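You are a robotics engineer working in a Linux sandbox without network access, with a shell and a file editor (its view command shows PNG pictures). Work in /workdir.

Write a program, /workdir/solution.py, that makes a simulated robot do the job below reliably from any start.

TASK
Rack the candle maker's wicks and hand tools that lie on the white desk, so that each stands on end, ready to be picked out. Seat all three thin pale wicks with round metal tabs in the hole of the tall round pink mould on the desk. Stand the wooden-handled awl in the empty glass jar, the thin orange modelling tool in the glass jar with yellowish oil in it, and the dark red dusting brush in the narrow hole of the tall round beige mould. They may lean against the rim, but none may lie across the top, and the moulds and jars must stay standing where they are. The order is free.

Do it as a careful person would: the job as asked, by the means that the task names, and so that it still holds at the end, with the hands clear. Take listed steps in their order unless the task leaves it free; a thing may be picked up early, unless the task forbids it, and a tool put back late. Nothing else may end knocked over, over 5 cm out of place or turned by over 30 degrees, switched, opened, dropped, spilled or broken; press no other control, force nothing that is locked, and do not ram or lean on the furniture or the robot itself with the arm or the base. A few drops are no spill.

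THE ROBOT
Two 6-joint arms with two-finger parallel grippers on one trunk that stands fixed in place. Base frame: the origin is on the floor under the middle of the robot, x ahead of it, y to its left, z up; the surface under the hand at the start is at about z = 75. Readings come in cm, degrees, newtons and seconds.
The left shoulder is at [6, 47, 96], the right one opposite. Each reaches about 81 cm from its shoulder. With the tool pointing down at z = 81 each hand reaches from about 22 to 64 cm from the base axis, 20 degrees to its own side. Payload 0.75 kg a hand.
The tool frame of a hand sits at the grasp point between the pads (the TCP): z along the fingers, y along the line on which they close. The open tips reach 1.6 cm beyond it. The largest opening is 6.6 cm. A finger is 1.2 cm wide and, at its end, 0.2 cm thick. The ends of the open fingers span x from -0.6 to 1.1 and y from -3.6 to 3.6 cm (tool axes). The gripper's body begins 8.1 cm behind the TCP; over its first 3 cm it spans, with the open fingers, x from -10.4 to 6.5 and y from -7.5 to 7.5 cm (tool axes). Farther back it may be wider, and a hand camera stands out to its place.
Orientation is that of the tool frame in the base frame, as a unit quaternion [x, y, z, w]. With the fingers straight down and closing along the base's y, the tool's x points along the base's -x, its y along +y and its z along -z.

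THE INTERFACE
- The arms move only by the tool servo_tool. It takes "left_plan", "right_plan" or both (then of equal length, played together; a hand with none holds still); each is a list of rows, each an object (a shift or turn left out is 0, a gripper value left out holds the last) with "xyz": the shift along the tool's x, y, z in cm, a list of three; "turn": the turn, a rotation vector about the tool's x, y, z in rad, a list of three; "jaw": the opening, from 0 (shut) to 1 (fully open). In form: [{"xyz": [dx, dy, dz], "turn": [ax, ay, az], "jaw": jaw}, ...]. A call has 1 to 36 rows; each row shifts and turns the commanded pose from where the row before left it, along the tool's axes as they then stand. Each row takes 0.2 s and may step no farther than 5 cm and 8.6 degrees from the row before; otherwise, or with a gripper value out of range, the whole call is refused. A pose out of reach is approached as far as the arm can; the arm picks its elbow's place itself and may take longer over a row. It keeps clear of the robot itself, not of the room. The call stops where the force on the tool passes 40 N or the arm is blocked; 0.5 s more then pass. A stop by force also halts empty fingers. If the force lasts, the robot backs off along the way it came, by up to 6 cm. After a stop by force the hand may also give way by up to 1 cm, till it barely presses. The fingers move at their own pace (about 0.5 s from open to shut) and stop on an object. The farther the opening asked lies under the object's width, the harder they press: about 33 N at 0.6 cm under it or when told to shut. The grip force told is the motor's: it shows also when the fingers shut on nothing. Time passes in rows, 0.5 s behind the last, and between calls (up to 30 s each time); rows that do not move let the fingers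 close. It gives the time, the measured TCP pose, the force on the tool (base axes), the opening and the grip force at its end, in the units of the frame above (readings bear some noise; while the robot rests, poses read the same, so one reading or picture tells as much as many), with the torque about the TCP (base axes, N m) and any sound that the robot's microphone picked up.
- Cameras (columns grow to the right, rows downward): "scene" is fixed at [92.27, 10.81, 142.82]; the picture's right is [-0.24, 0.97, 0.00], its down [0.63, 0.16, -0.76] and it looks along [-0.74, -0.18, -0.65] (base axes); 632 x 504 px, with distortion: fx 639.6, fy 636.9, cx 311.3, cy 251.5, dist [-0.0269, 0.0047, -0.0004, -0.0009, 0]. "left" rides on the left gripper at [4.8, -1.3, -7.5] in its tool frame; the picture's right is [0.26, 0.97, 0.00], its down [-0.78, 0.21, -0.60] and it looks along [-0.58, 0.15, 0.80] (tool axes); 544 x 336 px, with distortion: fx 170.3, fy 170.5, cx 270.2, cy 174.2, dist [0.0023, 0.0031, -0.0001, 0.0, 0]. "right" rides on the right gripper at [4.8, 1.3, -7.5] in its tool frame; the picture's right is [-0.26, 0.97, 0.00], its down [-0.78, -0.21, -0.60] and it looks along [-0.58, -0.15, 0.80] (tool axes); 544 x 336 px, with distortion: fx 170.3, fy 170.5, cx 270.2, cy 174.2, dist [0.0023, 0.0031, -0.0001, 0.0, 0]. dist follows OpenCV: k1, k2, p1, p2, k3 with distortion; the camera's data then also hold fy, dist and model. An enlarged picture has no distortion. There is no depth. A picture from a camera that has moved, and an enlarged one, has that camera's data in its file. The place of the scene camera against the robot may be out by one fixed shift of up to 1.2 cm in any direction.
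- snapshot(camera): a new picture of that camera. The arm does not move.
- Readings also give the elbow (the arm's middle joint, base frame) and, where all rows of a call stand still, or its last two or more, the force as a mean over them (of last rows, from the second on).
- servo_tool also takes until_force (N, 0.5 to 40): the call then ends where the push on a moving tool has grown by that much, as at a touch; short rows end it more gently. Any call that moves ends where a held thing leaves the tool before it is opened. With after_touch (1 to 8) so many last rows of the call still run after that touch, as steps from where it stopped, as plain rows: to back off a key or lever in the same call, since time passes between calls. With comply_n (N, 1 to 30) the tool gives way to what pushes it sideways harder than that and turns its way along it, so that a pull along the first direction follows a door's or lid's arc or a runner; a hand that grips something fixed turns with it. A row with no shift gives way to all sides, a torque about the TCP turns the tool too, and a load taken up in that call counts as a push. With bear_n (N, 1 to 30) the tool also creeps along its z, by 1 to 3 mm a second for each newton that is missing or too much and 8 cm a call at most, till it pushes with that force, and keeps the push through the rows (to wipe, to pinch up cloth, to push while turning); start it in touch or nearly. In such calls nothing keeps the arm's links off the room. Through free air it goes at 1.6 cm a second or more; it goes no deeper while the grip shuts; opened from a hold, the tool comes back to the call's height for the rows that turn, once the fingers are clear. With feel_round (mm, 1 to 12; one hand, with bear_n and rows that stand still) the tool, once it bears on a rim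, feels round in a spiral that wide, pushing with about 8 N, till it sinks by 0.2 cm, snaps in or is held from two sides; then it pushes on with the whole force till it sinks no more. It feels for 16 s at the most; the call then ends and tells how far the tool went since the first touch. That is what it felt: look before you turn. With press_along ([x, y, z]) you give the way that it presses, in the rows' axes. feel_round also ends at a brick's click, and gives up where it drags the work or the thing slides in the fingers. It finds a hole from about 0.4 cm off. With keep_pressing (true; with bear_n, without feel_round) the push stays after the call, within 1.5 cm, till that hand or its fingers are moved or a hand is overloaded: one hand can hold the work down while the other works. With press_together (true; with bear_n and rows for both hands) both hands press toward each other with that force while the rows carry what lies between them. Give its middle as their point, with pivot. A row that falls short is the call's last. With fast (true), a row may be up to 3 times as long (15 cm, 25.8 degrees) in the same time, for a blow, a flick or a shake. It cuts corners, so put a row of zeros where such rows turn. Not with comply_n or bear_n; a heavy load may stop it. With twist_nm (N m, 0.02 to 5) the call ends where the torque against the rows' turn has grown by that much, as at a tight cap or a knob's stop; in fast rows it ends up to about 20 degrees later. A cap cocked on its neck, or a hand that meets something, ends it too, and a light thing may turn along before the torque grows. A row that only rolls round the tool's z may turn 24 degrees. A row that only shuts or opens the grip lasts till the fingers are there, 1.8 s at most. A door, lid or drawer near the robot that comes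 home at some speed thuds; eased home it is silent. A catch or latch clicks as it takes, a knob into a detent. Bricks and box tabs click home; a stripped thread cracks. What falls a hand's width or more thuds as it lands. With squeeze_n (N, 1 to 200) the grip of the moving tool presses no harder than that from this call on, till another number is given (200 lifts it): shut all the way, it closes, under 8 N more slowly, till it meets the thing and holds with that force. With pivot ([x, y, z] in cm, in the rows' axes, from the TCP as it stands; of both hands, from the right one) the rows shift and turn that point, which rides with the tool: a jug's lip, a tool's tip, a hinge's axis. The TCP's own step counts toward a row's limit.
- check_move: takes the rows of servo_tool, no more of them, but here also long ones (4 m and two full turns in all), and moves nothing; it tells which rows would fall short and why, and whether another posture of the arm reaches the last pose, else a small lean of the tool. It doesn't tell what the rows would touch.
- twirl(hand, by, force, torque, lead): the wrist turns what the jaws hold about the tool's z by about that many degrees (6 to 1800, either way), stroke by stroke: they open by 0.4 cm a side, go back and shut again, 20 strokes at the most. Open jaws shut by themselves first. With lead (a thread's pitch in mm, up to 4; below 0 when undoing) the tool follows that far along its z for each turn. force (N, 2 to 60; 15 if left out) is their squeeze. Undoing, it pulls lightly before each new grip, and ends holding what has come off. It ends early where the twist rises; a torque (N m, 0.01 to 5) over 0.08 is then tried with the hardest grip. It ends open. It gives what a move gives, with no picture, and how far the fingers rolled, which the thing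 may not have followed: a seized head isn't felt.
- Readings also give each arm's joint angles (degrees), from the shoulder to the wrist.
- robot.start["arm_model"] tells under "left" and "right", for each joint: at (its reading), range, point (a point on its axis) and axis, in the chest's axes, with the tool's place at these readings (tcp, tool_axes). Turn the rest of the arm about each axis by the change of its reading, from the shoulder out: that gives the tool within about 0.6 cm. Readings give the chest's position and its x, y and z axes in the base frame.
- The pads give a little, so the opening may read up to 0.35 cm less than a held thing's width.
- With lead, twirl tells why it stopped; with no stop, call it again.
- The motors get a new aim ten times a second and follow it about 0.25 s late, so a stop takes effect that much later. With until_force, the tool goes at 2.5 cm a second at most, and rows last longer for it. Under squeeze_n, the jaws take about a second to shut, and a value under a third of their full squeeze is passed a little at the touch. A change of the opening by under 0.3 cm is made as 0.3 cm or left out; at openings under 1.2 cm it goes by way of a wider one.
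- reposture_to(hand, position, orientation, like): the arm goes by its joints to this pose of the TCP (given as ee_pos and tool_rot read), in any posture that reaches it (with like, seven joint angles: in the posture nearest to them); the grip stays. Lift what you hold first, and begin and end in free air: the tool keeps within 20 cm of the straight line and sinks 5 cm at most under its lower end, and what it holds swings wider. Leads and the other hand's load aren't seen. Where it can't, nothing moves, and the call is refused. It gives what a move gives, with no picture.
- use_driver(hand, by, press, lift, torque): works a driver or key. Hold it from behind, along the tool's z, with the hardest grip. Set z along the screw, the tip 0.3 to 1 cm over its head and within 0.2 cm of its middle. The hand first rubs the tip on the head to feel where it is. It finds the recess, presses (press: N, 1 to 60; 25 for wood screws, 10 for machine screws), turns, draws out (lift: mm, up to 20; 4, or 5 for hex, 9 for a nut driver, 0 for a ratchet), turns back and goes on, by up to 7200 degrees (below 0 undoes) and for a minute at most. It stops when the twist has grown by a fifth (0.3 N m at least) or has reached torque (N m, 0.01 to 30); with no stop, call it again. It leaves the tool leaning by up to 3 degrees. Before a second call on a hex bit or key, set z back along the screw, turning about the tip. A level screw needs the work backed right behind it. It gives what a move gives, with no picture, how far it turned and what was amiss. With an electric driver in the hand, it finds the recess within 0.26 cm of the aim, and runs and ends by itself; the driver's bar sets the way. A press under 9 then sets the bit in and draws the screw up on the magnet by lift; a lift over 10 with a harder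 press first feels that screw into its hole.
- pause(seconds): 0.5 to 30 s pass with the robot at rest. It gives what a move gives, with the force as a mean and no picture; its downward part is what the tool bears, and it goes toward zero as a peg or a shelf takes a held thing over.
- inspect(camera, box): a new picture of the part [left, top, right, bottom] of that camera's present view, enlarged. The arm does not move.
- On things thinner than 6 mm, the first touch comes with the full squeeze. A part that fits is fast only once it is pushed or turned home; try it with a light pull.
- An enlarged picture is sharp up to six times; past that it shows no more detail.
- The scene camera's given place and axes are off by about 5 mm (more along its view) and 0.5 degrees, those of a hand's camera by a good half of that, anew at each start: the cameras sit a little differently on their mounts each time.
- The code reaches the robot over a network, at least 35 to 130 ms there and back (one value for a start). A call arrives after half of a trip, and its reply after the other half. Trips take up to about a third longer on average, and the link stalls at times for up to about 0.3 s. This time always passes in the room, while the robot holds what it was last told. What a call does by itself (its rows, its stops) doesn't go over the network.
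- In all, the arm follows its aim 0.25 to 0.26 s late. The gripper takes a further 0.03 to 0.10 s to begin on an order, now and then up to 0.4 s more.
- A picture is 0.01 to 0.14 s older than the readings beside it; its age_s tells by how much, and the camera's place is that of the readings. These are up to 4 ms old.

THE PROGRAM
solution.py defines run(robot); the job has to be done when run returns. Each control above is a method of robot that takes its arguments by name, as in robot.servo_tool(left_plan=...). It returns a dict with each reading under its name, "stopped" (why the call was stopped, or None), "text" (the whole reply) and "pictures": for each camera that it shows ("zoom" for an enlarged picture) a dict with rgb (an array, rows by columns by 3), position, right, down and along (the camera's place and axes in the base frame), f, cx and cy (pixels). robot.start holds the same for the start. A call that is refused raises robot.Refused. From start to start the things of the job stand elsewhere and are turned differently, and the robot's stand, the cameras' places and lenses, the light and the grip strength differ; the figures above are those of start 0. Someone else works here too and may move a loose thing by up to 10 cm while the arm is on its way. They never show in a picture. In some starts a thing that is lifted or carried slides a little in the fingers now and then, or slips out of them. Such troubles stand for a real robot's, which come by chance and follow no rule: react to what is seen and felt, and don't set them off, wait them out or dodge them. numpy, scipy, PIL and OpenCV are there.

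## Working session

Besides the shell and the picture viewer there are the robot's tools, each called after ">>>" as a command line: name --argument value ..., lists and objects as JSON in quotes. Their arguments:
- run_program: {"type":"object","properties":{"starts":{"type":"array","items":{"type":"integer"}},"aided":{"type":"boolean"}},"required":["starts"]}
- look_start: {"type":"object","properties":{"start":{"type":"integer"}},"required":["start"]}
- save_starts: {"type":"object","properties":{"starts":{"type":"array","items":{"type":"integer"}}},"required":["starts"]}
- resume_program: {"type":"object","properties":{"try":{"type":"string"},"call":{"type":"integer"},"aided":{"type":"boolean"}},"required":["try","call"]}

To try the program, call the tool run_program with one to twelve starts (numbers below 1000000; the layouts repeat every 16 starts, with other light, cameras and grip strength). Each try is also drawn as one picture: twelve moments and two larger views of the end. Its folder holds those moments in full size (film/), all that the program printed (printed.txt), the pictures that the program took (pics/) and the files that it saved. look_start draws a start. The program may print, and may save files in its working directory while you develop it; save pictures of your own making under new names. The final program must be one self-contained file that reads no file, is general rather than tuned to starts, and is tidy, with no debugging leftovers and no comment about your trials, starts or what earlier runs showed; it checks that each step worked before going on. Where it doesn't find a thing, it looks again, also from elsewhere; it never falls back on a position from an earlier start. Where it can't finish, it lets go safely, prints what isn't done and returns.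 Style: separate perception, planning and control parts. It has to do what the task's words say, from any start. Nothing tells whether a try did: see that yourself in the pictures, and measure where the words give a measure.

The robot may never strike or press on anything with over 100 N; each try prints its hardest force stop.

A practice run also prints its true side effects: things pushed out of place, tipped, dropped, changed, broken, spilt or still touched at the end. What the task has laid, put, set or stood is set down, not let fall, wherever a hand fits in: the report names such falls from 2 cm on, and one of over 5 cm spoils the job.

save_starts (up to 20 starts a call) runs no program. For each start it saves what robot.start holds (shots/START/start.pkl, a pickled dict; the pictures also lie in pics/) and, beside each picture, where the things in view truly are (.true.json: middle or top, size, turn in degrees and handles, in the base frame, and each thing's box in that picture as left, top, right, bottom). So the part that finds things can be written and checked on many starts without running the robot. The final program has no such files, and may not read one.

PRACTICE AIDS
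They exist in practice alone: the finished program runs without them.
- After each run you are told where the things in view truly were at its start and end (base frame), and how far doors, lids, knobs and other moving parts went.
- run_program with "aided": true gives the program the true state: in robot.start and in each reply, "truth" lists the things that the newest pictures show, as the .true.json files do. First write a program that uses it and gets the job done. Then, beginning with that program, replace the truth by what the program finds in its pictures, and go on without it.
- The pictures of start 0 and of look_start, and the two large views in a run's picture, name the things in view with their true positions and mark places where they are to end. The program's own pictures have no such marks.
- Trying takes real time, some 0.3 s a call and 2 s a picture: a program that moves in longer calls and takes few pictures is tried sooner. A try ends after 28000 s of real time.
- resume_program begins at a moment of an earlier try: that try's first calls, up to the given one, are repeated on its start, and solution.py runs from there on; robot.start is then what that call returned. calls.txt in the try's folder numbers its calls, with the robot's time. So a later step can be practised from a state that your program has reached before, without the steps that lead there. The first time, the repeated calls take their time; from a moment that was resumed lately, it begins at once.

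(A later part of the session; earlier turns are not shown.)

>>> run_program --starts '[301,413,429,400,401,402,403,404,405,406,407,411]'

```text
start 301: the program ran to its end; ended at 422 s after 554 calls; force stops 0; side effects: none; picture: runs/035_start301/film.png
truly, at the start (base frame, cm): tabbed wick middle [27.0, 20.0, 75.3], turned -90.0 degrees; tall pink tulip mould middle [41.9, 22.3, 78.0], turned 168.0 degrees; tabbed wick middle [37.0, 12.0, 75.4], turned -90.0 degrees; tabbed wick middle [27.0, 28.0, 75.3], turned -90.0 degrees; wooden awl middle [28.8, 4.8, 75.7], turned 39.0 degrees; empty candle jar middle [51.4, -1.3, 78.4], turned 7.0 degrees; orange modelling tool middle [33.1, -11.1, 75.5], turned -73.0 degrees; empty candle jar middle [53.2, 9.5, 78.4], turned 85.0 degrees; dusting brush middle [44.6, -28.2, 75.6], turned 38.0 degrees; tall rosebud mould middle [47.6, -16.9, 78.0], turned -92.0 degrees; warming plate middle [68.8, 26.3, 80.4], turned -88.0 degrees
truly, at the end (base frame, cm): tabbed wick middle [41.6, 22.5, 82.0], turned 80.0 degrees; tall pink tulip mould middle [41.9, 22.3, 78.0], turned 168.0 degrees; tabbed wick middle [42.5, 21.5, 82.0], turned -112.0 degrees; tabbed wick middle [41.2, 23.3, 82.0], turned 107.0 degrees; wooden awl middle [52.7, -1.4, 81.2], turned 166.0 degrees; empty candle jar middle [51.2, -1.3, 78.4], turned 6.0 degrees; orange modelling tool middle [55.9, 9.6, 82.4], turned -177.0 degrees; empty candle jar middle [53.2, 9.5, 78.4], turned 85.0 degrees; dusting brush middle [51.3, -18.3, 84.8], turned -18.0 degrees; tall rosebud mould middle [47.6, -16.9, 78.0], turned -92.0 degrees
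truly, parts that move: fan button slides from 0 (shut) to 2 (open) mm: -0 at the start, -0 to -0 on the way, -0 at the end; fan rotor turns from 0 (shut) to 360 (open) degrees: 0 at the start, 0 to 0 on the way, 0 at the end; wick case lid turns from 0 (shut) to 125 (open) degrees: -0 at the start, -0 to -0 on the way, -0 at the end; dial turns from 0 (shut) to 355 (open) degrees: 0 at the start, 0 to 0 on the way, 0 at the end; top drawer unit drawer slides from 0 (shut) to 535 (open) mm: 0 at the start, 0 to 0 on the way, 0 at the end
Trying again: the brush is not where it was seen
All wicks and tools stand in their holders.

start 413: the program ran to its end; ended at 389 s after 527 calls; force stops 0; side effects: none; picture: runs/035_start413/film.png
truly, at the start (base frame, cm): tabbed wick middle [27.0, 20.0, 75.3], turned -90.0 degrees; tall pink tulip mould middle [41.9, 22.3, 78.0], turned 168.0 degrees; tabbed wick middle [37.0, 12.0, 75.4], turned -90.0 degrees; tabbed wick middle [27.0, 28.0, 75.3], turned -90.0 degrees; wooden awl middle [28.8, 4.8, 75.7], turned 39.0 degrees; empty candle jar middle [51.4, -1.3, 78.4], turned 7.0 degrees; orange modelling tool middle [33.1, -11.1, 75.5], turned -73.0 degrees; empty candle jar middle [53.2, 9.5, 78.4], turned 85.0 degrees; dusting brush middle [44.7, -28.2, 75.6], turned 38.0 degrees; tall rosebud mould middle [47.6, -16.9, 78.0], turned -92.0 degrees; warming plate cord middle [59.9, -24.0, 75.7]; warming plate middle [68.8, 26.3, 80.4], turned -88.0 degrees
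truly, at the end (base frame, cm): tabbed wick middle [42.3, 23.2, 82.0], turned 145.0 degrees; tall pink tulip mould middle [41.9, 22.3, 78.0], turned 168.0 degrees; tabbed wick middle [41.2, 22.3, 82.0], turned -95.0 degrees; tabbed wick middle [42.5, 21.9, 82.0], turned 137.0 degrees; wooden awl middle [52.4, -0.1, 81.2], turned -119.0 degrees; empty candle jar middle [51.4, -1.3, 78.4], turned 7.0 degrees; orange modelling tool middle [55.5, 11.0, 82.4], turned -143.0 degrees; empty candle jar middle [53.2, 9.5, 78.4], turned 85.0 degrees; dusting brush middle [43.7, -16.7, 84.9], turned 174.0 degrees; tall rosebud mould middle [47.6, -16.9, 78.0], turned -92.0 degrees; small weighing cup middle [16.5, 67.5, 77.3], turned -90.0 degrees
truly, parts that move: fan button slides from 0 (shut) to 2 (open) mm: -0 at the start, -0 to -0 on the way, -0 at the end; fan rotor turns from 0 (shut) to 360 (open) degrees: 0 at the start, 0 to 0 on the way, 0 at the end; dial turns from 0 (shut) to 355 (open) degrees: 0 at the start, 0 to 0 on the way, 0 at the end; wick case lid turns from 0 (shut) to 125 (open) degrees: -0 at the start, -0 to -0 on the way, -0 at the end
All wicks and tools stand in their holders.

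start 429: the program ran to its end; ended at 488 s after 555 calls; force stops 0; side effects: none; picture: runs/035_start429/film.png
truly, at the start (base frame, cm): tabbed wick middle [27.0, 20.0, 75.3], turned -90.0 degrees; tall pink tulip mould middle [41.9, 22.3, 78.0], turned 168.0 degrees; tabbed wick middle [37.0, 12.0, 75.4], turned -90.0 degrees; tabbed wick middle [27.0, 28.0, 75.3], turned -90.0 degrees; wooden awl middle [28.8, 4.8, 75.7], turned 39.0 degrees; empty candle jar middle [51.4, -1.3, 78.4], turned 7.0 degrees; orange modelling tool middle [33.1, -11.1, 75.5], turned -73.0 degrees; empty candle jar middle [53.2, 9.5, 78.4], turned 85.0 degrees; dusting brush middle [44.7, -28.2, 75.6], turned 38.0 degrees; tall rosebud mould middle [47.6, -16.9, 78.0], turned -92.0 degrees; warming plate cord middle [59.9, -24.0, 75.7]; warming plate middle [68.8, 26.3, 80.4], turned -88.0 degrees
truly, at the end (base frame, cm): tabbed wick middle [41.4, 21.6, 82.0], turned -2.0 degrees; tall pink tulip mould middle [41.9, 22.3, 78.0], turned 168.0 degrees; tabbed wick middle [42.6, 22.5, 82.0], turned 113.0 degrees; tabbed wick middle [41.3, 22.9, 82.0], turned 8.0 degrees; wooden awl middle [52.6, -1.9, 81.2], turned 160.0 degrees; empty candle jar middle [51.2, -1.3, 78.4], turned 4.0 degrees; orange modelling tool middle [55.7, 8.5, 82.4], turned 154.0 degrees; empty candle jar middle [53.2, 9.5, 78.4], turned 85.0 degrees; dusting brush middle [51.3, -18.3, 84.8], turned -18.0 degrees; tall rosebud mould middle [47.6, -16.9, 78.0], turned -92.0 degrees
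truly, parts that move: fan button slides from 0 (shut) to 2 (open) mm: -0 at the start, -0 to -0 on the way, -0 at the end; fan rotor turns from 0 (shut) to 360 (open) degrees: 0 at the start, 0 to 0 on the way, 0 at the end; wick case lid turns from 0 (shut) to 125 (open) degrees: -0 at the start, -0 to -0 on the way, -0 at the end; dial turns from 0 (shut) to 355 (open) degrees: 0 at the start, 0 to 0 on the way, 0 at the end; top drawer unit drawer slides from 0 (shut) to 535 (open) mm: 0 at the start, 0 to 0 on the way, 0 at the end
All wicks and tools stand in their holders.

start 400: the program ran to its end; ended at 440 s after 541 calls; force stops 0; side effects: none; picture: runs/035_start400/film.png
truly, at the start (base frame, cm): tabbed wick middle [27.0, 20.0, 75.3], turned -90.0 degrees; tall pink tulip mould middle [41.8, 21.4, 78.0], turned -148.0 degrees; tabbed wick middle [37.0, 12.0, 75.4], turned -90.0 degrees; tabbed wick middle [27.0, 28.0, 75.3], turned -90.0 degrees; wooden awl middle [24.3, 5.0, 75.7], turned -96.0 degrees; empty candle jar middle [50.3, -5.6, 78.4], turned -169.0 degrees; orange modelling tool middle [34.2, -11.8, 75.5], turned -89.0 degrees; empty candle jar middle [49.4, 7.4, 78.4], turned -178.0 degrees; dusting brush middle [24.8, -21.8, 75.6], turned -86.0 degrees; tall rosebud mould middle [46.7, -23.8, 78.0], turned 87.0 degrees; warming plate middle [68.8, 26.3, 80.4], turned -88.0 degrees; warming plate cord middle [59.9, -24.0, 75.7]; fan button middle [70.4, 4.1, 77.9], slid to -0.0 (shut 0.0, open 0.2); blue hand fan middle [72.5, 4.7, 76.8], turned -74.0 degrees
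truly, at the end (base frame, cm): tabbed wick middle [41.1, 21.1, 82.0], turned 68.0 degrees; tall pink tulip mould middle [41.8, 21.4, 78.0], turned -148.0 degrees; tabbed wick middle [42.5, 21.4, 82.0], turned 154.0 degrees; tabbed wick middle [41.6, 22.5, 82.0], turned 55.0 degrees; wooden awl middle [51.5, -4.6, 81.2], turned -153.0 degrees; empty candle jar middle [50.3, -5.6, 78.4], turned -169.0 degrees; orange modelling tool middle [52.1, 7.6, 82.4], turned -178.0 degrees; empty candle jar middle [49.4, 7.4, 78.4], turned -178.0 degrees; dusting brush middle [42.6, -23.3, 84.8], turned 173.0 degrees; tall rosebud mould middle [46.7, -23.7, 78.0], turned 88.0 degrees; small weighing cup middle [16.5, 67.5, 77.3], turned -90.0 degrees; warming plate cord middle [59.9, -24.0, 75.7]
truly, parts that move: fan button slides from 0 (shut) to 2 (open) mm: -0 at the start, -0 to -0 on the way, -0 at the end; fan rotor turns from 0 (shut) to 360 (open) degrees: 0 at the start, 0 to 0 on the way, 0 at the end; wick case lid turns from 0 (shut) to 125 (open) degrees: -0 at the start, -0 to -0 on the way, -0 at the end; dial turns from 0 (shut) to 355 (open) degrees: 0 at the start, 0 to 0 on the way, 0 at the end; top drawer unit drawer slides from 0 (shut) to 535 (open) mm: 0 at the start, 0 to 0 on the way, 0 at the end
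Trying again: the right arm fell short of its aim
All wicks and tools stand in their holders.

start 401: the program ran to its end; ended at 473 s after 649 calls; force stops 0; side effects: none; picture: runs/035_start401/film.png
truly, at the start (base frame, cm): tabbed wick middle [27.0, 20.0, 75.3], turned -90.0 degrees; tall pink tulip mould middle [41.9, 21.0, 78.0], turned 91.0 degrees; tabbed wick middle [37.0, 12.0, 75.4], turned -90.0 degrees; tabbed wick middle [27.0, 28.0, 75.3], turned -90.0 degrees; wooden awl middle [31.7, 2.8, 75.7], turned -167.0 degrees; empty candle jar middle [47.0, 4.4, 78.4], turned 73.0 degrees; orange modelling tool middle [28.0, -10.8, 75.5], turned -57.0 degrees; empty candle jar middle [54.5, 15.9, 78.4], turned -12.0 degrees; dusting brush middle [29.8, -34.4, 75.6], turned -67.0 degrees; tall rosebud mould middle [40.1, -15.8, 78.0], turned -93.0 degrees
truly, at the end (base frame, cm): tabbed wick middle [41.9, 22.9, 81.8], turned 49.0 degrees; tall pink tulip mould middle [41.9, 21.0, 78.0], turned 91.0 degrees; tabbed wick middle [41.0, 20.4, 82.0], turned 88.0 degrees; tabbed wick middle [42.5, 20.6, 82.0], turned 66.0 degrees; wooden awl middle [48.5, 4.4, 81.2], turned -166.0 degrees; empty candle jar middle [47.0, 4.4, 78.4], turned 73.0 degrees; orange modelling tool middle [56.7, 17.4, 82.4], turned -145.0 degrees; empty candle jar middle [54.5, 15.9, 78.4], turned -12.0 degrees; dusting brush middle [36.1, -15.5, 84.8], turned 173.0 degrees; tall rosebud mould middle [40.1, -15.8, 78.0], turned -93.0 degrees; small weighing cup middle [16.5, 67.5, 77.3], turned -90.0 degrees
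truly, parts that move: fan button slides from 0 (shut) to 2 (open) mm: -0 at the start, -0 to -0 on the way, -0 at the end; fan rotor turns from 0 (shut) to 360 (open) degrees: 0 at the start, 0 to 0 on the way, 0 at the end; dial turns from 0 (shut) to 355 (open) degrees: 0 at the start, 0 to 0 on the way, 0 at the end
Trying again: the left arm fell short of its aim
Trying again: the left arm can't go that way
All wicks and tools stand in their holders.

start 402: the program ran to its end; ended at 458 s after 532 calls; force stops 0; side effects: none; picture: runs/035_start402/film.png
truly, at the start (base frame, cm): tabbed wick middle [27.0, 20.0, 75.3], turned -90.0 degrees; tall pink tulip mould middle [52.3, 21.1, 78.0], turned 78.0 degrees; tabbed wick middle [37.0, 12.0, 75.4], turned -90.0 degrees; tabbed wick middle [27.0, 28.0, 75.3], turned -90.0 degrees; wooden awl middle [32.1, 3.8, 75.7], turned 134.0 degrees; empty candle jar middle [44.0, -1.0, 78.4], turned -90.0 degrees; orange modelling tool middle [44.2, -7.6, 75.5], turned -6.0 degrees; empty candle jar middle [54.2, 8.1, 78.4], turned -179.0 degrees; dusting brush middle [36.0, -34.2, 75.6], turned -111.0 degrees; tall rosebud mould middle [44.9, -20.0, 78.0], turned 107.0 degrees; warming plate cord middle [59.9, -24.0, 75.7]; warming plate middle [68.8, 26.3, 80.4], turned -88.0 degrees
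truly, at the end (base frame, cm): tabbed wick middle [51.9, 20.4, 82.0], turned 88.0 degrees; tall pink tulip mould middle [52.3, 21.1, 78.0], turned 78.0 degrees; tabbed wick middle [53.0, 21.1, 82.0], turned 139.0 degrees; tabbed wick middle [51.5, 21.6, 82.0], turned 129.0 degrees; wooden awl middle [44.9, 0.2, 81.2], turned -128.0 degrees; empty candle jar middle [44.0, -1.0, 78.4], turned -90.0 degrees; orange modelling tool middle [54.6, 5.4, 82.5], turned 94.0 degrees; empty candle jar middle [54.2, 8.1, 78.4], turned -179.0 degrees; dusting brush middle [46.8, -23.9, 84.8], turned -66.0 degrees; tall rosebud mould middle [44.9, -20.0, 78.0], turned 107.0 degrees; warming plate cord middle [59.9, -24.0, 75.7]
truly, parts that move: fan rotor turns from 0 (shut) to 360 (open) degrees: 0 at the start, 0 to 0 on the way, 0 at the end; fan button slides from 0 (shut) to 2 (open) mm: -0 at the start, -0 to -0 on the way, -0 at the end; dial turns from 0 (shut) to 355 (open) degrees: 0 at the start, 0 to 0 on the way, 0 at the end; wick case lid turns from 0 (shut) to 125 (open) degrees: -0 at the start, -0 to -0 on the way, -0 at the end
All wicks and tools stand in their holders.

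start 403: the program ran to its end; ended at 546 s after 685 calls; force stops 2, the hardest at 40 N; side effects: none; picture: runs/035_start403/film.png
truly, at the start (base frame, cm): tabbed wick middle [32.0, 20.0, 75.3], turned -90.0 degrees; tall pink tulip mould middle [49.6, 23.8, 78.0], turned 20.0 degrees; tabbed wick middle [42.0, 12.0, 75.4], turned -90.0 degrees; tabbed wick middle [32.0, 28.0, 75.3], turned -90.0 degrees; wooden awl middle [34.4, 4.4, 75.7], turned -176.0 degrees; empty candle jar middle [49.0, -1.0, 78.4], turned -90.0 degrees; orange modelling tool middle [36.4, -10.3, 75.5], turned -91.0 degrees; empty candle jar middle [57.8, 3.8, 78.4], turned -157.0 degrees; dusting brush middle [43.0, -32.0, 75.6], turned -145.0 degrees; tall rosebud mould middle [44.9, -12.8, 78.0], turned 7.0 degrees; warming plate middle [73.8, 26.3, 80.4], turned -88.0 degrees
truly, at the end (base frame, cm): tabbed wick middle [49.0, 23.5, 82.0], turned -5.0 degrees; tall pink tulip mould middle [49.6, 23.8, 78.0], turned 20.0 degrees; tabbed wick middle [48.7, 25.3, 82.0], turned 179.0 degrees; tabbed wick middle [50.3, 23.7, 82.0], turned 7.0 degrees; wooden awl middle [50.0, 0.0, 81.2], turned -145.0 degrees; empty candle jar middle [48.9, -1.0, 78.4], turned -90.0 degrees; orange modelling tool middle [59.2, 6.1, 82.5], turned -122.0 degrees; empty candle jar middle [57.8, 3.8, 78.4], turned -157.0 degrees; dusting brush middle [44.1, -8.9, 84.8], turned 102.0 degrees; tall rosebud mould middle [44.9, -12.8, 78.0], turned 7.0 degrees; small weighing cup middle [21.5, 67.5, 77.3], turned -90.0 degrees
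truly, parts that move: fan button slides from 0 (shut) to 2 (open) mm: -0 at the start, -0 to -0 on the way, -0 at the end; fan rotor turns from 0 (shut) to 360 (open) degrees: 0 at the start, 0 to 0 on the way, 0 at the end; dial turns from 0 (shut) to 355 (open) degrees: 0 at the start, 0 to 0 on the way, 0 at the end
Trying again: the wick can't be made out over the pink mould
All wicks and tools stand in their holders.

start 404: the program ran to its end; ended at 448 s after 578 calls; force stops 0; side effects: none; picture: runs/035_start404/film.png
truly, at the start (base frame, cm): tabbed wick middle [27.0, 20.0, 75.3], turned -90.0 degrees; tall pink tulip mould middle [46.2, 22.1, 78.0], turned -108.0 degrees; tabbed wick middle [37.0, 12.0, 75.4], turned -90.0 degrees; tabbed wick middle [27.0, 28.0, 75.3], turned -90.0 degrees; wooden awl middle [34.8, -1.1, 75.7], turned -46.0 degrees; empty candle jar middle [52.9, 1.8, 78.4], turned -91.0 degrees; orange modelling tool middle [24.3, -22.5, 75.5], turned -98.0 degrees; empty candle jar middle [48.0, 11.1, 78.4], turned 66.0 degrees; dusting brush middle [32.0, -42.9, 75.6], turned -76.0 degrees; tall rosebud mould middle [43.1, -12.7, 78.0], turned -71.0 degrees; warming plate cord middle [59.9, -24.0, 75.7]; warming plate middle [68.8, 26.3, 80.4], turned -88.0 degrees; fan button middle [70.4, 4.1, 77.9], slid to -0.0 (shut 0.0, open 0.2)
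truly, at the end (base frame, cm): tabbed wick middle [46.8, 23.0, 82.0], turned 176.0 degrees; tall pink tulip mould middle [46.2, 22.1, 78.0], turned -108.0 degrees; tabbed wick middle [45.2, 22.1, 82.0], turned 11.0 degrees; tabbed wick middle [46.6, 21.7, 82.0], turned 160.0 degrees; wooden awl middle [53.7, 3.0, 81.2], turned -120.0 degrees; empty candle jar middle [52.9, 1.8, 78.4], turned -91.0 degrees; orange modelling tool middle [45.9, 12.8, 82.4], turned -36.0 degrees; empty candle jar middle [48.0, 11.1, 78.4], turned 66.0 degrees; dusting brush middle [39.1, -13.3, 84.8], turned -172.0 degrees; tall rosebud mould middle [43.1, -12.7, 78.0], turned -70.0 degrees; small weighing cup middle [16.5, 67.5, 77.3], turned -90.0 degrees
truly, parts that move: fan button slides from 0 (shut) to 2 (open) mm: -0 at the start, -0 to -0 on the way, -0 at the end; fan rotor turns from 0 (shut) to 360 (open) degrees: 0 at the start, 0 to 0 on the way, 0 at the end; wick case lid turns from 0 (shut) to 125 (open) degrees: -0 at the start, -0 to -0 on the way, -0 at the end; dial turns from 0 (shut) to 355 (open) degrees: 0 at the start, 0 to 0 on the way, 0 at the end
Trying again: the wick is not where it was seen
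Trying again: the jar with oil is no longer seen in its place
All wicks and tools stand in their holders.

start 405: the program ran to its end; ended at 484 s after 569 calls; force stops 0; side effects: none; picture: runs/035_start405/film.png
truly, at the start (base frame, cm): tabbed wick middle [27.0, 30.0, 75.3], turned -90.0 degrees; tall pink tulip mould middle [53.3, 32.2, 78.0], turned 34.0 degrees; tabbed wick middle [37.0, 22.0, 75.4], turned -90.0 degrees; tabbed wick middle [27.0, 38.0, 75.3], turned -90.0 degrees; wooden awl middle [31.3, 14.0, 75.7], turned 172.0 degrees; empty candle jar middle [48.2, 6.4, 78.4], turned 43.0 degrees; orange modelling tool middle [31.2, 3.7, 75.5], turned -162.0 degrees; empty candle jar middle [49.4, 20.5, 78.4], turned 178.0 degrees; dusting brush middle [32.3, -28.5, 75.6], turned -91.0 degrees; tall rosebud mould middle [51.0, -5.7, 78.0], turned 12.0 degrees; warming plate middle [68.8, 36.3, 80.4], turned -88.0 degrees
truly, at the end (base frame, cm): tabbed wick middle [53.9, 32.2, 82.0], turned 45.0 degrees; tall pink tulip mould middle [53.3, 32.2, 78.0], turned 34.0 degrees; tabbed wick middle [52.5, 31.9, 82.0], turned -172.0 degrees; tabbed wick middle [53.1, 33.2, 82.0], turned 30.0 degrees; wooden awl middle [49.3, 7.6, 81.2], turned -149.0 degrees; empty candle jar middle [48.2, 6.4, 78.4], turned 43.0 degrees; orange modelling tool middle [52.1, 20.7, 82.4], turned -179.0 degrees; empty candle jar middle [49.4, 20.5, 78.4], turned 178.0 degrees; dusting brush middle [54.7, -3.2, 84.8], turned 36.0 degrees; tall rosebud mould middle [51.0, -5.7, 78.0], turned 12.0 degrees
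truly, parts that move: fan button slides from 0 (shut) to 2 (open) mm: -0 at the start, -0 to -0 on the way, -0 at the end; fan rotor turns from 0 (shut) to 360 (open) degrees: 0 at the start, 0 to 0 on the way, 0 at the end; wick case lid turns from 0 (shut) to 125 (open) degrees: -0 at the start, -0 to -0 on the way, -0 at the end; dial turns from 0 (shut) to 355 (open) degrees: 0 at the start, 0 to 0 on the way, 0 at the end
Trying again: the modelling tool is not where it was seen
All wicks and tools stand in their holders.

start 406: the program ran to its end; ended at 469 s after 568 calls; force stops 0; side effects: none; picture: runs/035_start406/film.png
truly, at the start (base frame, cm): tabbed wick middle [27.0, 25.0, 75.3], turned -90.0 degrees; tall pink tulip mould middle [52.5, 28.8, 78.0], turned -105.0 degrees; tabbed wick middle [37.0, 17.0, 75.4], turned -90.0 degrees; tabbed wick middle [27.0, 33.0, 75.3], turned -90.0 degrees; wooden awl middle [28.9, 4.5, 75.7], turned 0.0 degrees; empty candle jar middle [52.3, 2.5, 78.4], turned -44.0 degrees; orange modelling tool middle [37.5, -9.2, 75.5], turned -81.0 degrees; empty candle jar middle [53.3, 14.4, 78.4], turned -76.0 degrees; dusting brush middle [35.2, -34.0, 75.6], turned -129.0 degrees; tall rosebud mould middle [46.3, -10.0, 78.0], turned 129.0 degrees; warming plate cord middle [59.9, -19.0, 75.7]
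truly, at the end (base frame, cm): tabbed wick middle [53.2, 28.8, 82.0], turned 80.0 degrees; tall pink tulip mould middle [52.5, 28.8, 78.0], turned -105.0 degrees; tabbed wick middle [51.6, 30.3, 82.0], turned 113.0 degrees; tabbed wick middle [51.9, 28.3, 82.0], turned 85.0 degrees; wooden awl middle [53.6, 3.2, 81.2], turned -149.0 degrees; empty candle jar middle [52.3, 2.5, 78.4], turned -44.0 degrees; orange modelling tool middle [55.7, 15.7, 82.4], turned -150.0 degrees; empty candle jar middle [53.3, 14.4, 78.4], turned -76.0 degrees; dusting brush middle [42.4, -11.1, 84.8], turned -165.0 degrees; tall rosebud mould middle [46.3, -9.9, 78.0], turned 131.0 degrees
truly, parts that move: fan button slides from 0 (shut) to 2 (open) mm: -0 at the start, -0 to -0 on the way, -0 at the end; fan rotor turns from 0 (shut) to 360 (open) degrees: 0 at the start, 0 to 0 on the way, 0 at the end; wick case lid turns from 0 (shut) to 125 (open) degrees: -0 at the start, -0 to -0 on the way, -0 at the end; dial turns from 0 (shut) to 355 (open) degrees: 0 at the start, 0 to 0 on the way, 0 at the end; sprung tweezer leaf turns from 0 (shut) to 6 (open) degrees: -0 at the start, -0 to -0 on the way, -0 at the end
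Trying again: the wick is not where it was seen
All wicks and tools stand in their holders.

start 407: the program ran to its end; ended at 495 s after 606 calls; force stops 0; side effects: none; picture: runs/035_start407/film.png
truly, at the start (base frame, cm): tabbed wick middle [27.0, 25.0, 75.3], turned -90.0 degrees; tall pink tulip mould middle [42.8, 28.1, 78.0], turned -115.0 degrees; tabbed wick middle [37.0, 17.0, 75.4], turned -90.0 degrees; tabbed wick middle [27.0, 33.0, 75.3], turned -90.0 degrees; wooden awl middle [24.6, -6.9, 75.7], turned -93.0 degrees; empty candle jar middle [44.0, 4.0, 78.4], turned -90.0 degrees; orange modelling tool middle [36.3, -10.9, 75.5], turned -85.0 degrees; empty candle jar middle [51.2, 13.6, 78.4], turned -160.0 degrees; dusting brush middle [41.4, -32.5, 75.6], turned -86.0 degrees; tall rosebud mould middle [47.6, -9.2, 78.0], turned -177.0 degrees
truly, at the end (base frame, cm): tabbed wick middle [42.9, 28.6, 82.0], turned -101.0 degrees; tall pink tulip mould middle [42.8, 28.1, 78.0], turned -115.0 degrees; tabbed wick middle [41.9, 27.6, 82.0], turned -138.0 degrees; tabbed wick middle [43.2, 27.4, 82.0], turned -138.0 degrees; wooden awl middle [45.5, 3.9, 81.2], turned -173.0 degrees; empty candle jar middle [44.0, 4.0, 78.4], turned -90.0 degrees; orange modelling tool middle [53.9, 13.7, 82.4], turned -176.0 degrees; empty candle jar middle [51.2, 13.6, 78.4], turned -160.0 degrees; dusting brush middle [51.5, -9.9, 84.8], turned -11.0 degrees; tall rosebud mould middle [47.6, -9.2, 78.0], turned -177.0 degrees
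truly, parts that move: fan button slides from 0 (shut) to 2 (open) mm: -0 at the start, -0 to -0 on the way, -0 at the end; fan rotor turns from 0 (shut) to 360 (open) degrees: 0 at the start, 0 to 0 on the way, 0 at the end; dial turns from 0 (shut) to 355 (open) degrees: 0 at the start, 0 to 0 on the way, 0 at the end; top drawer unit drawer slides from 0 (shut) to 535 (open) mm: 0 at the start, 0 to 0 on the way, 0 at the end
Trying again: the brush does not come to rest over the hole
All wicks and tools stand in their holders.

start 411: the program ran to its end; ended at 452 s after 540 calls; force stops 0; side effects: none; picture: runs/035_start411/film.png
truly, at the start (base frame, cm): tabbed wick middle [32.0, 25.0, 75.3], turned -90.0 degrees; tall pink tulip mould middle [54.6, 25.6, 78.0], turned 164.0 degrees; tabbed wick middle [42.0, 17.0, 75.4], turned -90.0 degrees; tabbed wick middle [32.0, 33.0, 75.3], turned -90.0 degrees; wooden awl middle [30.2, -4.2, 75.7], turned -105.0 degrees; empty candle jar middle [47.3, -6.6, 78.4], turned -13.0 degrees; orange modelling tool middle [49.6, 4.0, 75.5], turned 6.0 degrees; empty candle jar middle [50.0, 13.0, 78.4], turned -90.0 degrees; dusting brush middle [39.9, -18.9, 75.6], turned 9.0 degrees; tall rosebud mould middle [55.2, -18.8, 78.0], turned -132.0 degrees; warming plate cord middle [64.9, -19.0, 75.7]
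truly, at the end (base frame, cm): tabbed wick middle [54.9, 25.0, 82.0], turned 106.0 degrees; tall pink tulip mould middle [54.6, 25.6, 78.0], turned 164.0 degrees; tabbed wick middle [54.6, 26.3, 82.0], turned -28.0 degrees; tabbed wick middle [52.8, 25.2, 82.0], turned 96.0 degrees; wooden awl middle [46.8, -8.0, 81.2], turned 66.0 degrees; empty candle jar middle [47.3, -6.6, 78.4], turned -13.0 degrees; orange modelling tool middle [52.2, 11.4, 82.4], turned 142.0 degrees; empty candle jar middle [50.0, 13.0, 78.4], turned -90.0 degrees; dusting brush middle [58.8, -20.6, 84.8], turned -29.0 degrees; tall rosebud mould middle [55.2, -18.8, 78.0], turned -132.0 degrees
truly, parts that move: fan button slides from 0 (shut) to 2 (open) mm: -0 at the start, -0 to -0 on the way, -0 at the end; fan rotor turns from 0 (shut) to 360 (open) degrees: 0 at the start, 0 to 0 on the way, 0 at the end; dial turns from 0 (shut) to 355 (open) degrees: 0 at the start, 0 to 0 on the way, 0 at the end; wick case lid turns from 0 (shut) to 125 (open) degrees: -0 at the start, -0 to -0 on the way, -0 at the end
All wicks and tools stand in their holders.
```

```bash
cd /workdir; grep -n -B6 -A8 "OUTOFREACH" runs/035_start400/out.txt runs/035_start401/out.txt | cut -c19-260; grep -l OUTOFREACH runs/035*/out.txt; grep -n -B8 -A6 "Trying" runs/035_start403/out.txt | cut -c1-220; grep -n -i "stop" runs/035_start403/calls.txt | head
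```

```text
out.txt-115- 379 c459   measured fine [-0.02 -0.43  0.38] doubt 0.18 mis 0.0 tilt 13.7 
out.txt-116- 382 c463     held 0.90 [-0.05  0.11 -0.21] pin s 0.90 0.0 r0
out.txt-117- 382 c467     held 0.57 [0.24 0.12 0.21] pin l 1.00 1.3 r-1
out.txt-118- 382 c467   measured fine [-0.04  0.22  0.69] doubt 0.18 mis 0.2 tilt 15.3 
out.txt-119- 393 c479   feel False [ 0.02 -0.09  0.07]
out.txt-120- 394 c480   jaws 0.86 -> 2.56
out.txt:121: 396 c481 OUTOFREACH servo_tool [('right hand out of reach, approached as far as the arm can', 'row 7 (row 7: the arm would meet the other arm; short by 0.4 cm and 0.0 degrees)')]
out.txt-122- 397 c482 REPOSTURE
out.txt-123-Trying again: the right arm fell short of its aim
out.txt-124- 400 c489   standing 1/1 views 2 0.73 [-3.9  0.6  3.4] t42
out.txt-125- 408 c501 survey scene p 0.89 [42.4 21.5] b 0.82 [ 47.5 -24. ] j 0.79 [50.1  7.2] e 0.80 [51.  -5.8] |
out.txt-126- 414 c509   standing 3/3 views 2 0.94 [ 0.8 -0.5  1.1] t3 0.90 [-0.8  1.1  1.1] t7 0.89 [0.1 0.1 1.1] t1
out.txt-127- 423 c519   standing 1/1 views 2 0.95 [2.6 0.1 0.5] t39
out.txt-128- 430 c529   standing 1/1 views 2 1.09 [ 1.2  0.9 -0.6] t37
out.txt-129- 437 c539   standing 1/1 views 2 0.57 [-4.4  0.8  3.4] t42

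out.txt-97- 286 c393     held 0.91 [ 0.4  -0.39  0.13] pin s 0.80 0.0 r0
out.txt-98- 294 c400     held 0.79 [-0.19 -0.33 -0.59] pin r 0.74 1.6 r-0
out.txt-99- 294 c400   measured rough [-0.02 -0.37  3.07] doubt 0.57 mis 0.1 tilt 27.6 
out.txt-100- 300 c408     held 0.87 [-0.02 -0.16  0.2 ] pin s 0.79 0.0 r0
out.txt-101- 300 c412     held 0.69 [ 0.1  -0.69  0.27] pin r 0.75 1.8 r1
out.txt-102- 300 c412   measured fine [-0.11 -0.    0.63] doubt 0.57 mis 0.0 tilt 27.9 
out.txt:103: 314 c429 OUTOFREACH servo_tool [('left hand out of reach, approached as far as the arm can', 'row 1 (row 1: the arm would meet the other arm; short by 0.4 cm and 0.0 degrees)')]
out.txt-104-Trying again: the left arm fell short of its aim
out.txt-105- 325 c448 survey scene p 0.96 [41.9 20.8] b 0.91 [ 40.1 -16.5] j 0.78 [54.6 15.6] e 0.89 [47.   3.9] | b 1.08 [ 29. -33.]
out.txt-106- 325 c448   seating 0.1 [ -57.   38.   69. -122.  -60.   82.] [-1.39 -0.8  -6.1 ] away [-0.93 -0.15  0.33]
out.txt-107- 325 c449 CHECK left hand would fall short: row 11 (row 11: the arm can't take that pose from this posture; short by 0.6 cm and 1.0 degrees; another posture of the arm reaches the last pose)
out.txt-108-Trying again: the left arm can't go that way
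out.txt-109- 325 c462 survey scene p 0.97 [41.9 20.8] b 0.91 [ 40.1 -16.5] j 0.79 [54.5 15.6] e 0.88 [47.   3.9] | b 1.08 [ 29. -33.]
out.txt-110- 325 c462   seating 0.3 [-49.  26.  97. -82. -22.  50.] [-1.39 -0.8  -6.1 ] away [-0.86  0.39  0.33]
out.txt-111- 334 c465     held 0.96 [-0.1  -0.48  0.21] pin s 0.82 0.0 r-0
runs/035_start400/out.txt
runs/035_start401/out.txt
10-  30 c42     nb pink mould s 0.81 0.1 r0
11-  30 c43     held 1.09 [-1.15 -0.76 -0.73] pin s 0.83 0.1 r0
12-  36 c50     held 0.52 [-0.61  0.58 -0.81] pin r 0.61 1.7 r4
13-  36 c50   measured rough [-2.16 -0.88  2.  ] doubt 0.20 mis 0.2 tilt 1.1 
14-  43 c58     tab 0.96 [-0.04  0.04  0.05] pin s 0.93 0.0 r0
15-  43 c62   NOPIN r 0.35 1.8 r0
16-  50 c69     tab 0.93 [0.21 0.02 0.04] pin r 0.54 3.0 r3
17-  56 c76   NOPIN r 0.46 1.4 r1
18:Trying again: the wick can't be made out over the pink mould
19-  66 c93 survey scene p 0.97 [50.4 24.1] b 0.94 [ 45.6 -12.4] j 0.98 [58.5  4.2] e 0.94 [49.6 -0.6] | b 1.08 [ 45. -30.] a 1.06 [38.  5.] m 1.03 [ 37. -10.] w 0.72 [33. 20.] w 0.65 [43. 12.]
20-  66 c93   seating 0.0 [ -8.  31. 121.  54. -76. -23.] [ 0.65  0.   -3.9 ] away [-0.48  0.81  0.33]
21-  74 c96     held 1.00 [-0.26  0.15  0.14] pin s 0.85 0.1 r-0
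22-  79 c103     held 0.29 [ 0.6  -0.85  0.83] pin r 0.74 1.5 r3
23-  79 c103     held 0.35 [1.43 0.05 4.12] pin r 0.74 1.5 r3
24-  88 c110     held 0.89 [0.41 0.02 0.42] pin r 0.69 3.0 r3
```

```bash
cd /workdir && head -5 runs/035_start403/calls.txt | cut -c1-300; ls runs/035_start403; grep -v "^ *[0-9]* c[0-9]*     " runs/035_start403/out.txt | cut -c1-200
```

```text
1 0.1 s check_move
2 1.7 s servo_tool
3 1.8 s check_move
4 3.8 s servo_tool
5 3.9 s inspect
calls.txt
film
film.png
log.pkl
out.txt
pics
printed.txt
solution.py
   4 c16 survey scene p 0.97 [50.5 23.6] b 0.95 [ 45.6 -12.9] j 0.99 [58.5  3.6] e 0.94 [49.7 -1. ] | b 1.08 [ 45. -31.] a 1.06 [38.  5.] m 1.04 [ 37. -10.] w 0.74 [33. 28.] w 0.70 [33. 20.] w 0.66 [4
   4 c16 RACK wick [32.63 27.83 75.32] 1.1 left [7.8 1.  0.  0. ] [-36.   9. 124.   0.  47. 143.]
  12 c21   close 0.65 [-1.39 -0.01] 2.3
  14 c24   close 0.66 [0.   0.08] -0.2
  18 c31   close 0.62 [0.04 0.23] -0.3
  23 c37   feel True [0.03 0.02 0.03]
  24 c38   jaws 1.47 -> 0.08
  26 c39   seating 0.2 [ -3.  41. 101. -94.  90. 142.] [-0.56 -0.33 -3.9 ] away [0.   0.94 0.33]
  36 c50   measured rough [-2.16 -0.88  2.  ] doubt 0.20 mis 0.2 tilt 1.1 
  43 c62   NOPIN r 0.35 1.8 r0
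  56 c76   NOPIN r 0.46 1.4 r1
Trying again: the wick can't be made out over the pink mould
  66 c93 survey scene p 0.97 [50.4 24.1] b 0.94 [ 45.6 -12.4] j 0.98 [58.5  4.2] e 0.94 [49.6 -0.6] | b 1.08 [ 45. -30.] a 1.06 [38.  5.] m 1.03 [ 37. -10.] w 0.72 [33. 20.] w 0.65 [43. 12.]
  66 c93   seating 0.0 [ -8.  31. 121.  54. -76. -23.] [ 0.65  0.   -3.9 ] away [-0.48  0.81  0.33]
  88 c110   measured rough [-0.03 -0.56  3.89] doubt 0.58 mis 0.4 tilt 0.9 
 102 c128   measured fine [ 0.56 -0.62  1.31] doubt 0.13 mis 0.4 tilt 0.2 
 104 c135   measured fine [0.64 0.49 0.52] doubt 0.15 mis 0.0 tilt 0.3 
 116 c149   feel False [-0.02 -0.03  0.03]
 117 c150   jaws 0.11 -> 0.8
 124 c158   standing 1/1 views 2 0.82 [ 0.7 -0.1  1.1] t2
 129 c172 survey scene p 0.98 [50.8 24.8] b 0.95 [ 46.  -11.8] j 0.99 [58.8  4.8] e 0.94 [50.   0.1] | b 1.08 [ 46. -30.] a 1.05 [39.  6.] m 1.03 [37. -9.] w 0.70 [33. 21.] w 0.66 [43. 13.]
 129 c172 RACK wick [32.94 20.98 75.32] 4.3 left [7.8 1.  0.  0. ] [-44.  16. 113.   0.  51. 135.]
 138 c177   close 0.71 [-1.72 -1.15] 2.0
 140 c180   close 0.70 [-0.05  0.09] 0.0
 144 c187   close 0.68 [-0.05  0.17] 0.2
 149 c193   feel True [-0.12  0.18  0.09]
 150 c194   jaws 1.47 -> 0.08
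 152 c195   seating 2.8 [ -5.  33. 120.  71. -83. -25.] [-0.56 -0.33 -3.9 ] away [-0.24  0.91  0.33]
 163 c206   measured rough [-4.47 -1.3   2.63] doubt 0.20 mis 0.1 tilt 1.5 
 167 c213   NOPIN r 0.41 1.3 r2
 180 c227   measured fine [-0.41 -0.44  0.96] doubt 0.14 mis 0.1 tilt 0.3 
 189 c238   feel False [-0.05 -0.05  0.03]
 191 c239   jaws 0.06 -> 0.76
 198 c247   standing 2/2 views 2 0.93 [-0.6 -0.7  1.1] t2 0.81 [0.5 0.6 1.1] t2
 204 c261 survey scene p 0.96 [50.7 24.8] b 0.95 [ 45.9 -11.8] j 0.99 [58.8  4.7] e 0.94 [49.9  0.1] | b 1.08 [ 46. -30.] a 1.05 [39.  6.] m 1.03 [37. -9.] w 0.64 [43. 13.]
 204 c261 RACK wick [43.25 12.96 75.32] 6.3 left [7.8 1.  5.  0. ] [-41.  41.  70.  -3.  73. -39.]
 210 c266   close 0.64 [-1.27 -1.24] 2.0
 212 c269   close 0.69 [0.04 0.08] 0.3
 216 c277   close 0.59 [0.24 0.02] -0.2
 224 c286   feel True [0.06 0.05 0.19]
 225 c287   jaws 1.47 -> 0.08
 226 c288   seating 4.0 [ -1.  32. 118.  76. -80. -29.] [-0.56  0.32 -3.9 ] away [-0.24  0.91  0.33]
 237 c299   measured rough [-3.49  1.12  3.12] doubt 0.21 mis 0.1 tilt 0.8 
 242 c308   NOPIN r 0.36 1.9 r3
 255 c322   measured fine [-0.38  0.03  1.04] doubt 0.13 mis 0.1 tilt 0.2 
 265 c334   feel False [ 0.02 -0.05  0.09]
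 266 c335   jaws 0.11 -> 0.8
 273 c343   standing 2/3 views 2 0.89 [-0.7 -0.1  1.1] t1 0.71 [0.6 0.  1.1] t1
 282 c350   standing 2/3 views 3 0.78 [0.5 0.5 1.1] t2 0.68 [-0.7 -0.4  1.1] t6
 297 c358   standing 3/3 views 4 0.82 [0.5 0.4 1.1] t4 0.75 [-0.6 -0.8  1.1] t3 0.53 [-1.1  1.4  0.9] t17
 309 c372 survey scene p 0.95 [50.8 24.4] b 0.94 [ 45.8 -12.2] j 0.99 [58.8  4.4] e 0.94 [50.  -0.4] | b 1.08 [ 46. -30.] a 1.05 [39.  5.] m 1.03 [ 37. -10.]
 309 c372 RACK modelling tool [37.41 -9.58 75.45] 1.1 left [10.2  1.  25.   0. ] [ -56.   54.   50.  -17.   57. -139.]
 317 c377   close 1.04 [-1.29 -0.69] 1.3
 318 c380   close 1.03 [-0.   0.1] 0.0
 322 c386   close 1.04 [0.27 0.  ] 0.0
 326 c391   feel True [0.09 0.07 0.5 ]
 328 c392   jaws 2.35 -> 0.8
 330 c393   seating 0.2 [-46.  44.  56.  44.  51. -92.] [-0.8  -1.39 -6.1 ] away [-0.94 -0.01  0.33]
 341 c405   measured rough [-0.94 -0.72  3.05] doubt 0.37 mis 0.1 tilt 26.6 
 349 c418   measured fine [-0.19  0.59 -0.01] doubt 0.38 mis 0.1 tilt 26.1 
 365 c437   feel False [ 0.31 -0.04  0.18]
 366 c438   jaws 0.8 -> 2.39
 368 c439   TIGHT left 3.3 3.3 9.5 apart -0.6 held 9.0
 372 c443   TIGHT left 8.8 7.8 9.5 apart -1.0 held 9.0
 375 c447   TIGHT left 10.1 9.5 9.5 apart -1.2 held 9.0
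 378 c454   standing 1/1 views 2 0.91 [1.2 2.3 0.6] t39
 385 c468 survey scene p 0.95 [50.  24.7] b 0.95 [ 45.1 -11.9] j 0.89 [58.   4.7] e 0.94 [49.2  0.1] | b 1.08 [ 45. -30.] a 1.05 [38.  6.]
 385 c468 RACK awl [37.82  5.68 75.76] 1.1 left [10.6  1.  10.   0. ] [-49.  46.  61.  -8.  79. -51.]
 391 c473   close 0.97 [-0.48 -1.18] 2.0
 392 c476   close 0.99 [-0.    0.03] -1.0
 396 c484   close 0.91 [ 0.15 -0.01] 1.3
 402 c491   feel True [0.13 0.08 0.35]
 403 c492   jaws 3.25 -> 1.39
 404 c493   seating 0.1 [-56.  41.  66.  61.  47. -99.] [-1.39 -0.8  -6.1 ] away [-0.94  0.1   0.33]
 412 c506   measured rough [-0.67 -1.    2.74] doubt 0.55 mis 0.1 tilt 27.5 
 418 c517   measured fine [-0.14 -0.18  1.1 ] doubt 0.56 mis 0.1 tilt 26.6 
 437 c540   feel True [0.42 0.07 0.14]
 439 c541   jaws 1.39 -> 3.17
 444 c549   standing 1/1 views 2 0.99 [ 1.3  1.1 -0.3] t33
 447 c563 survey scene p 0.95 [50.2 24.9] b 0.94 [ 45.4 -11.6] j 0.87 [58.3  4.9] e 0.84 [49.3  0.2] | b 1.08 [ 45. -29.]
 447 c563 RACK brush [ 45.18 -29.4   75.53] 1.1 right [ 8.6 -1.  10.   0. ] [ 23.  20. 108.   3.  43. -14.]
 454 c568   close 0.70 [ 0.12 -1.12] -3.0
 455 c571   close 0.71 [-0.14  0.04] -0.7
 460 c577   close 0.94 [0.4  0.12] 0.7
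 465 c583   feel True [-0.04 -0.13  0.14]
 466 c584   jaws 2.56 -> 0.86
 468 c585   seating 0.4 [  59.   25.  113. -112.   50.  -55.] [-0.  -0.2 -2.6] away [-0.93 -0.18  0.33]
 480 c598   measured rough [0.02 1.66 4.34] doubt 0.23 mis 0.2 tilt 14.9 
 487 c610   measured fine [0.01 0.24 0.6 ] doubt 0.23 mis 0.2 tilt 14.8 
 498 c622   feel False [ 0.06 -0.06 -0.17]
 499 c623   jaws 0.88 -> 2.58
 508 c631   standing 1/1 views 2 0.84 [-0.6  3.7  3.7] t39
 513 c645 survey scene p 0.95 [48.4 25.1] b 0.88 [ 43.4 -11.6] j 0.87 [56.4  5. ] e 0.84 [47.5  0.3] |
 518 c653   standing 3/3 views 2 1.06 [-0.7 -0.3  1.1] t2 0.90 [0.6 0.1 1.1] t1 0.73 [-1.1  1.4  1. ] t14
 527 c663   standing 1/1 views 2 1.01 [1.2 2.3 0.6] t39
 535 c673   standing 1/1 views 2 1.08 [ 1.1  1.  -0.6] t37
 542 c683   standing 1/1 views 2 0.99 [-0.6  3.5  3.8] t38
All wicks and tools stand in their holders.
 546 c685 end; cpu 69
```

```bash
cd /workdir && grep -H "TIGHT" runs/0{29,31,33,35}*/out.txt | awk '{ if ($(NF-2) < 2.0) print }' | cut -c6-120; cat > tmp/probe.py <<'E'
import numpy as np, cv2
def run(robot):
    s=robot.start
    print({k:v for k,v in s.items() if k in('stopped','left_ee_pos','right_ee_pos','left_ft_force','right_ft_force','left_joint angles','right_joint angles')})
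    r=robot.snapshot(camera='scene')
    cv2.imwrite('probe.png',np.asarray(r['pictures']['scene']['rgb'])[...,::-1].astype(np.uint8))
E
cp tmp/probe.py solution.py; sed -n 436,450p runs/035_start403/calls.txt
```

```text
029_start112/out.txt: 263 c296   TIGHT right 3.3 3.3 9.5 apart 1.7 held 9.0
029_start124/out.txt: 256 c317   TIGHT left 2.8 2.5 9.5 apart 1.9 held 9.0
031_start200/out.txt: 387 c546   TIGHT left 3.5 3.5 9.5 apart -0.3 held 9.0
031_start207/out.txt:   0 c0   TIGHT left 20.7 8.4 8.4 apart 1.1 held 9.0
031_start215/out.txt: 284 c354   TIGHT left 3.6 3.6 9.5 apart -0.7 held 9.0
031_start215/out.txt: 355 c445   TIGHT left 3.9 3.9 9.3 apart 0.5 held 9.0
033_start309/out.txt: 220 c272   TIGHT left 2.9 2.9 9.5 apart 0.3 held 9.0
033_start311/out.txt: 314 c409   TIGHT left 4.6 4.6 9.3 apart 0.5 held 9.0
033_start312/out.txt: 326 c410   TIGHT left 3.8 3.8 9.3 apart 1.5 held 9.0
033_start313/out.txt: 304 c405   TIGHT left 3.1 3.1 9.3 apart 0.1 held 9.0
033_start314/out.txt: 326 c406   TIGHT left 2.1 2.1 9.5 apart -0.7 held 9.0
033_start315/out.txt: 297 c351   TIGHT right 2.9 2.9 9.3 apart 1.1 held 9.0
035_start403/out.txt: 368 c439   TIGHT left 3.3 3.3 9.5 apart -0.6 held 9.0
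035_start403/out.txt: 372 c443   TIGHT left 8.8 7.8 9.5 apart -1.0 held 9.0
035_start403/out.txt: 375 c447   TIGHT left 10.1 9.5 9.5 apart -1.2 held 9.0
035_start406/out.txt: 203 c237   TIGHT left 3.7 3.7 9.5 apart 0.1 held 9.0
035_start406/out.txt: 274 c314   TIGHT left 4.2 4.2 9.3 apart 1.2 held 9.0
035_start407/out.txt: 270 c314   TIGHT left 3.1 3.1 13.4 apart -0.5 held 9.0
035_start407/out.txt: 344 c404   TIGHT left 4.1 4.1 13.2 apart 1.0 held 9.0
035_start429/out.txt: 441 c497   TIGHT right 4.7 4.7 9.5 apart 1.1 held 9.0
436 364.4 s servo_tool
437 365.1 s servo_tool
438 366.3 s servo_tool
439 368.3 s servo_tool
440 368.4 s check_move
441 369.6 s servo_tool
442 370.7 s servo_tool
443 371.7 s servo_tool
444 371.9 s check_move
445 373.0 s servo_tool
446 374.2 s servo_tool
447 375.4 s servo_tool
448 375.5 s check_move
449 377.7 s servo_tool
450 377.7 s inspect
```

>>> resume_program --try "035_start403" --call 441

```text
start 403: the program ran to its end; ended at 370 s after 1 calls; force stops 1, the hardest at 40 N; side effects: none; picture: runs/036_start403/film.png
truly, at the start (base frame, cm): tabbed wick middle [32.0, 20.0, 75.3], turned -90.0 degrees; tall pink tulip mould middle [49.6, 23.8, 78.0], turned 20.0 degrees; tabbed wick middle [42.0, 12.0, 75.4], turned -90.0 degrees; tabbed wick middle [32.0, 28.0, 75.3], turned -90.0 degrees; wooden awl middle [34.4, 4.4, 75.7], turned -176.0 degrees; empty candle jar middle [49.0, -1.0, 78.4], turned -90.0 degrees; orange modelling tool middle [36.4, -10.3, 75.5], turned -91.0 degrees; empty candle jar middle [57.8, 3.8, 78.4], turned -157.0 degrees; dusting brush middle [43.0, -32.0, 75.6], turned -145.0 degrees; tall rosebud mould middle [44.9, -12.8, 78.0], turned 7.0 degrees; warming plate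 middle [73.8, 26.3, 80.4], turned -88.0 degrees
truly, at the end (base frame, cm): tabbed wick middle [49.0, 23.5, 82.0], turned -5.0 degrees; tall pink tulip mould middle [49.6, 23.8, 78.0], turned 20.0 degrees; tabbed wick middle [48.7, 25.3, 82.0], turned 179.0 degrees; tabbed wick middle [50.3, 23.7, 82.0], turned 7.0 degrees; wooden awl middle [34.4, 4.4, 75.7], turned -176.0 degrees; empty candle jar middle [49.0, -1.0, 78.4], turned -90.0 degrees; orange modelling tool middle [59.2, 6.1, 82.5], turned -122.0 degrees; empty candle jar middle [57.8, 3.8, 78.4], turned -157.0 degrees; dusting brush middle [43.0, -32.0, 75.6], turned -145.0 degrees; tall rosebud mould middle [44.9, -12.8, 78.0], turned 7.0 degrees; fan button middle [75.4, 4.1, 77.9], slid to -0.0 (shut 0.0, open 0.2); warming plate middle [73.8, 26.3, 80.4], turned -88.0 degrees; blue hand fan middle [77.5, 4.7, 76.8], turned -74.0 degrees; fan rotor middle [82.3, 6.1, 76.8], turned to 0.0 degrees (shut 0.0, open 360.0); warming plate cord middle [64.9, -24.0, 75.7]
truly, parts that move: fan button slides from 0 (shut) to 2 (open) mm: -0 at the start, -0 to -0 on the way, -0 at the end; fan rotor turns from 0 (shut) to 360 (open) degrees: 0 at the start, 0 to 0 on the way, 0 at the end; top drawer unit drawer slides from 0 (shut) to 535 (open) mm: 0 at the start, 0 to 0 on the way, 0 at the end
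{'stopped': 'stopped in row 3 (left hand): the force on the tool passed its limit at 40 N (the readings are from after the stop) (hand on the other arm); the commanded pose is now the measured one', 'left_ee_pos': [50.87, 10.57, 84.87], 'left_ft_force': [-11.3, 13.9, 3.4], 'left_joint angles': [50.9, 39.8, 0.0, 82.8, -56.0, 45.6, 113.5], 'right_ee_pos': [38.98, 5.81, 90.98], 'right_ft_force': [-1.3, -5.2, 0.1], 'right_joint angles': [76.2, 57.9, 0.0, 57.8, -87.0, 77.2, -66.2]}
```

```bash
cd /workdir && grep -H "TIGHT" runs/0{2[0-9],31,33,35}*/out.txt | awk '{ if ($(NF-2) >= 2.0) print }' | cut -c6-120 | tail -40
```

```text
029_start101/out.txt: 366 c455   TIGHT left 8.4 0.3 0.3 apart 45.0 held 9.0
029_start102/out.txt: 124 c153   TIGHT left -0.1 -0.1 10.0 apart 14.5 held 9.0
029_start114/out.txt: 680 c1000   TIGHT left 8.4 0.2 0.2 apart 46.3 held 9.0
029_start114/out.txt: 684 c1005   TIGHT left 0.2 0.2 8.4 apart 46.3 held 9.0
029_start119/out.txt: 180 c200   TIGHT left 2.7 2.7 10.2 apart 31.9 held 0.2
031_start200/out.txt: 605 c837   TIGHT left -0.2 -0.2 10.0 apart 5.3 held 9.0
031_start201/out.txt: 161 c189   TIGHT left 6.6 3.5 3.5 apart 36.5 held 0.4
031_start207/out.txt:  53 c75   TIGHT left 0.2 0.2 10.0 apart 8.1 held 9.0
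033_start301/out.txt: 148 c190   TIGHT left 8.6 3.9 3.9 apart 35.9 held 0.2
033_start301/out.txt: 184 c238   TIGHT left -1.2 -1.2 13.8 apart 19.9 held 9.0
033_start301/out.txt: 343 c484   TIGHT left 17.3 -36.3 9.1 apart 9.0 held 9.0
033_start301/out.txt: 392 c554   TIGHT left 17.4 -38.0 20.7 apart 10.2 held 9.0
033_start305/out.txt: 140 c187   TIGHT left 1.9 0.2 10.0 apart 17.0 held 9.0
033_start312/out.txt: 175 c218   TIGHT left 0.4 0.4 10.0 apart 5.6 held 9.0
035_start301/out.txt: 257 c348   TIGHT left 0.4 0.4 13.8 apart 18.8 held 9.0
035_start301/out.txt: 322 c425   TIGHT left -0.0 -1.4 13.8 apart 9.5 held 9.0
035_start429/out.txt: 131 c155   TIGHT left 2.8 0.4 10.0 apart 18.4 held 9.0
```

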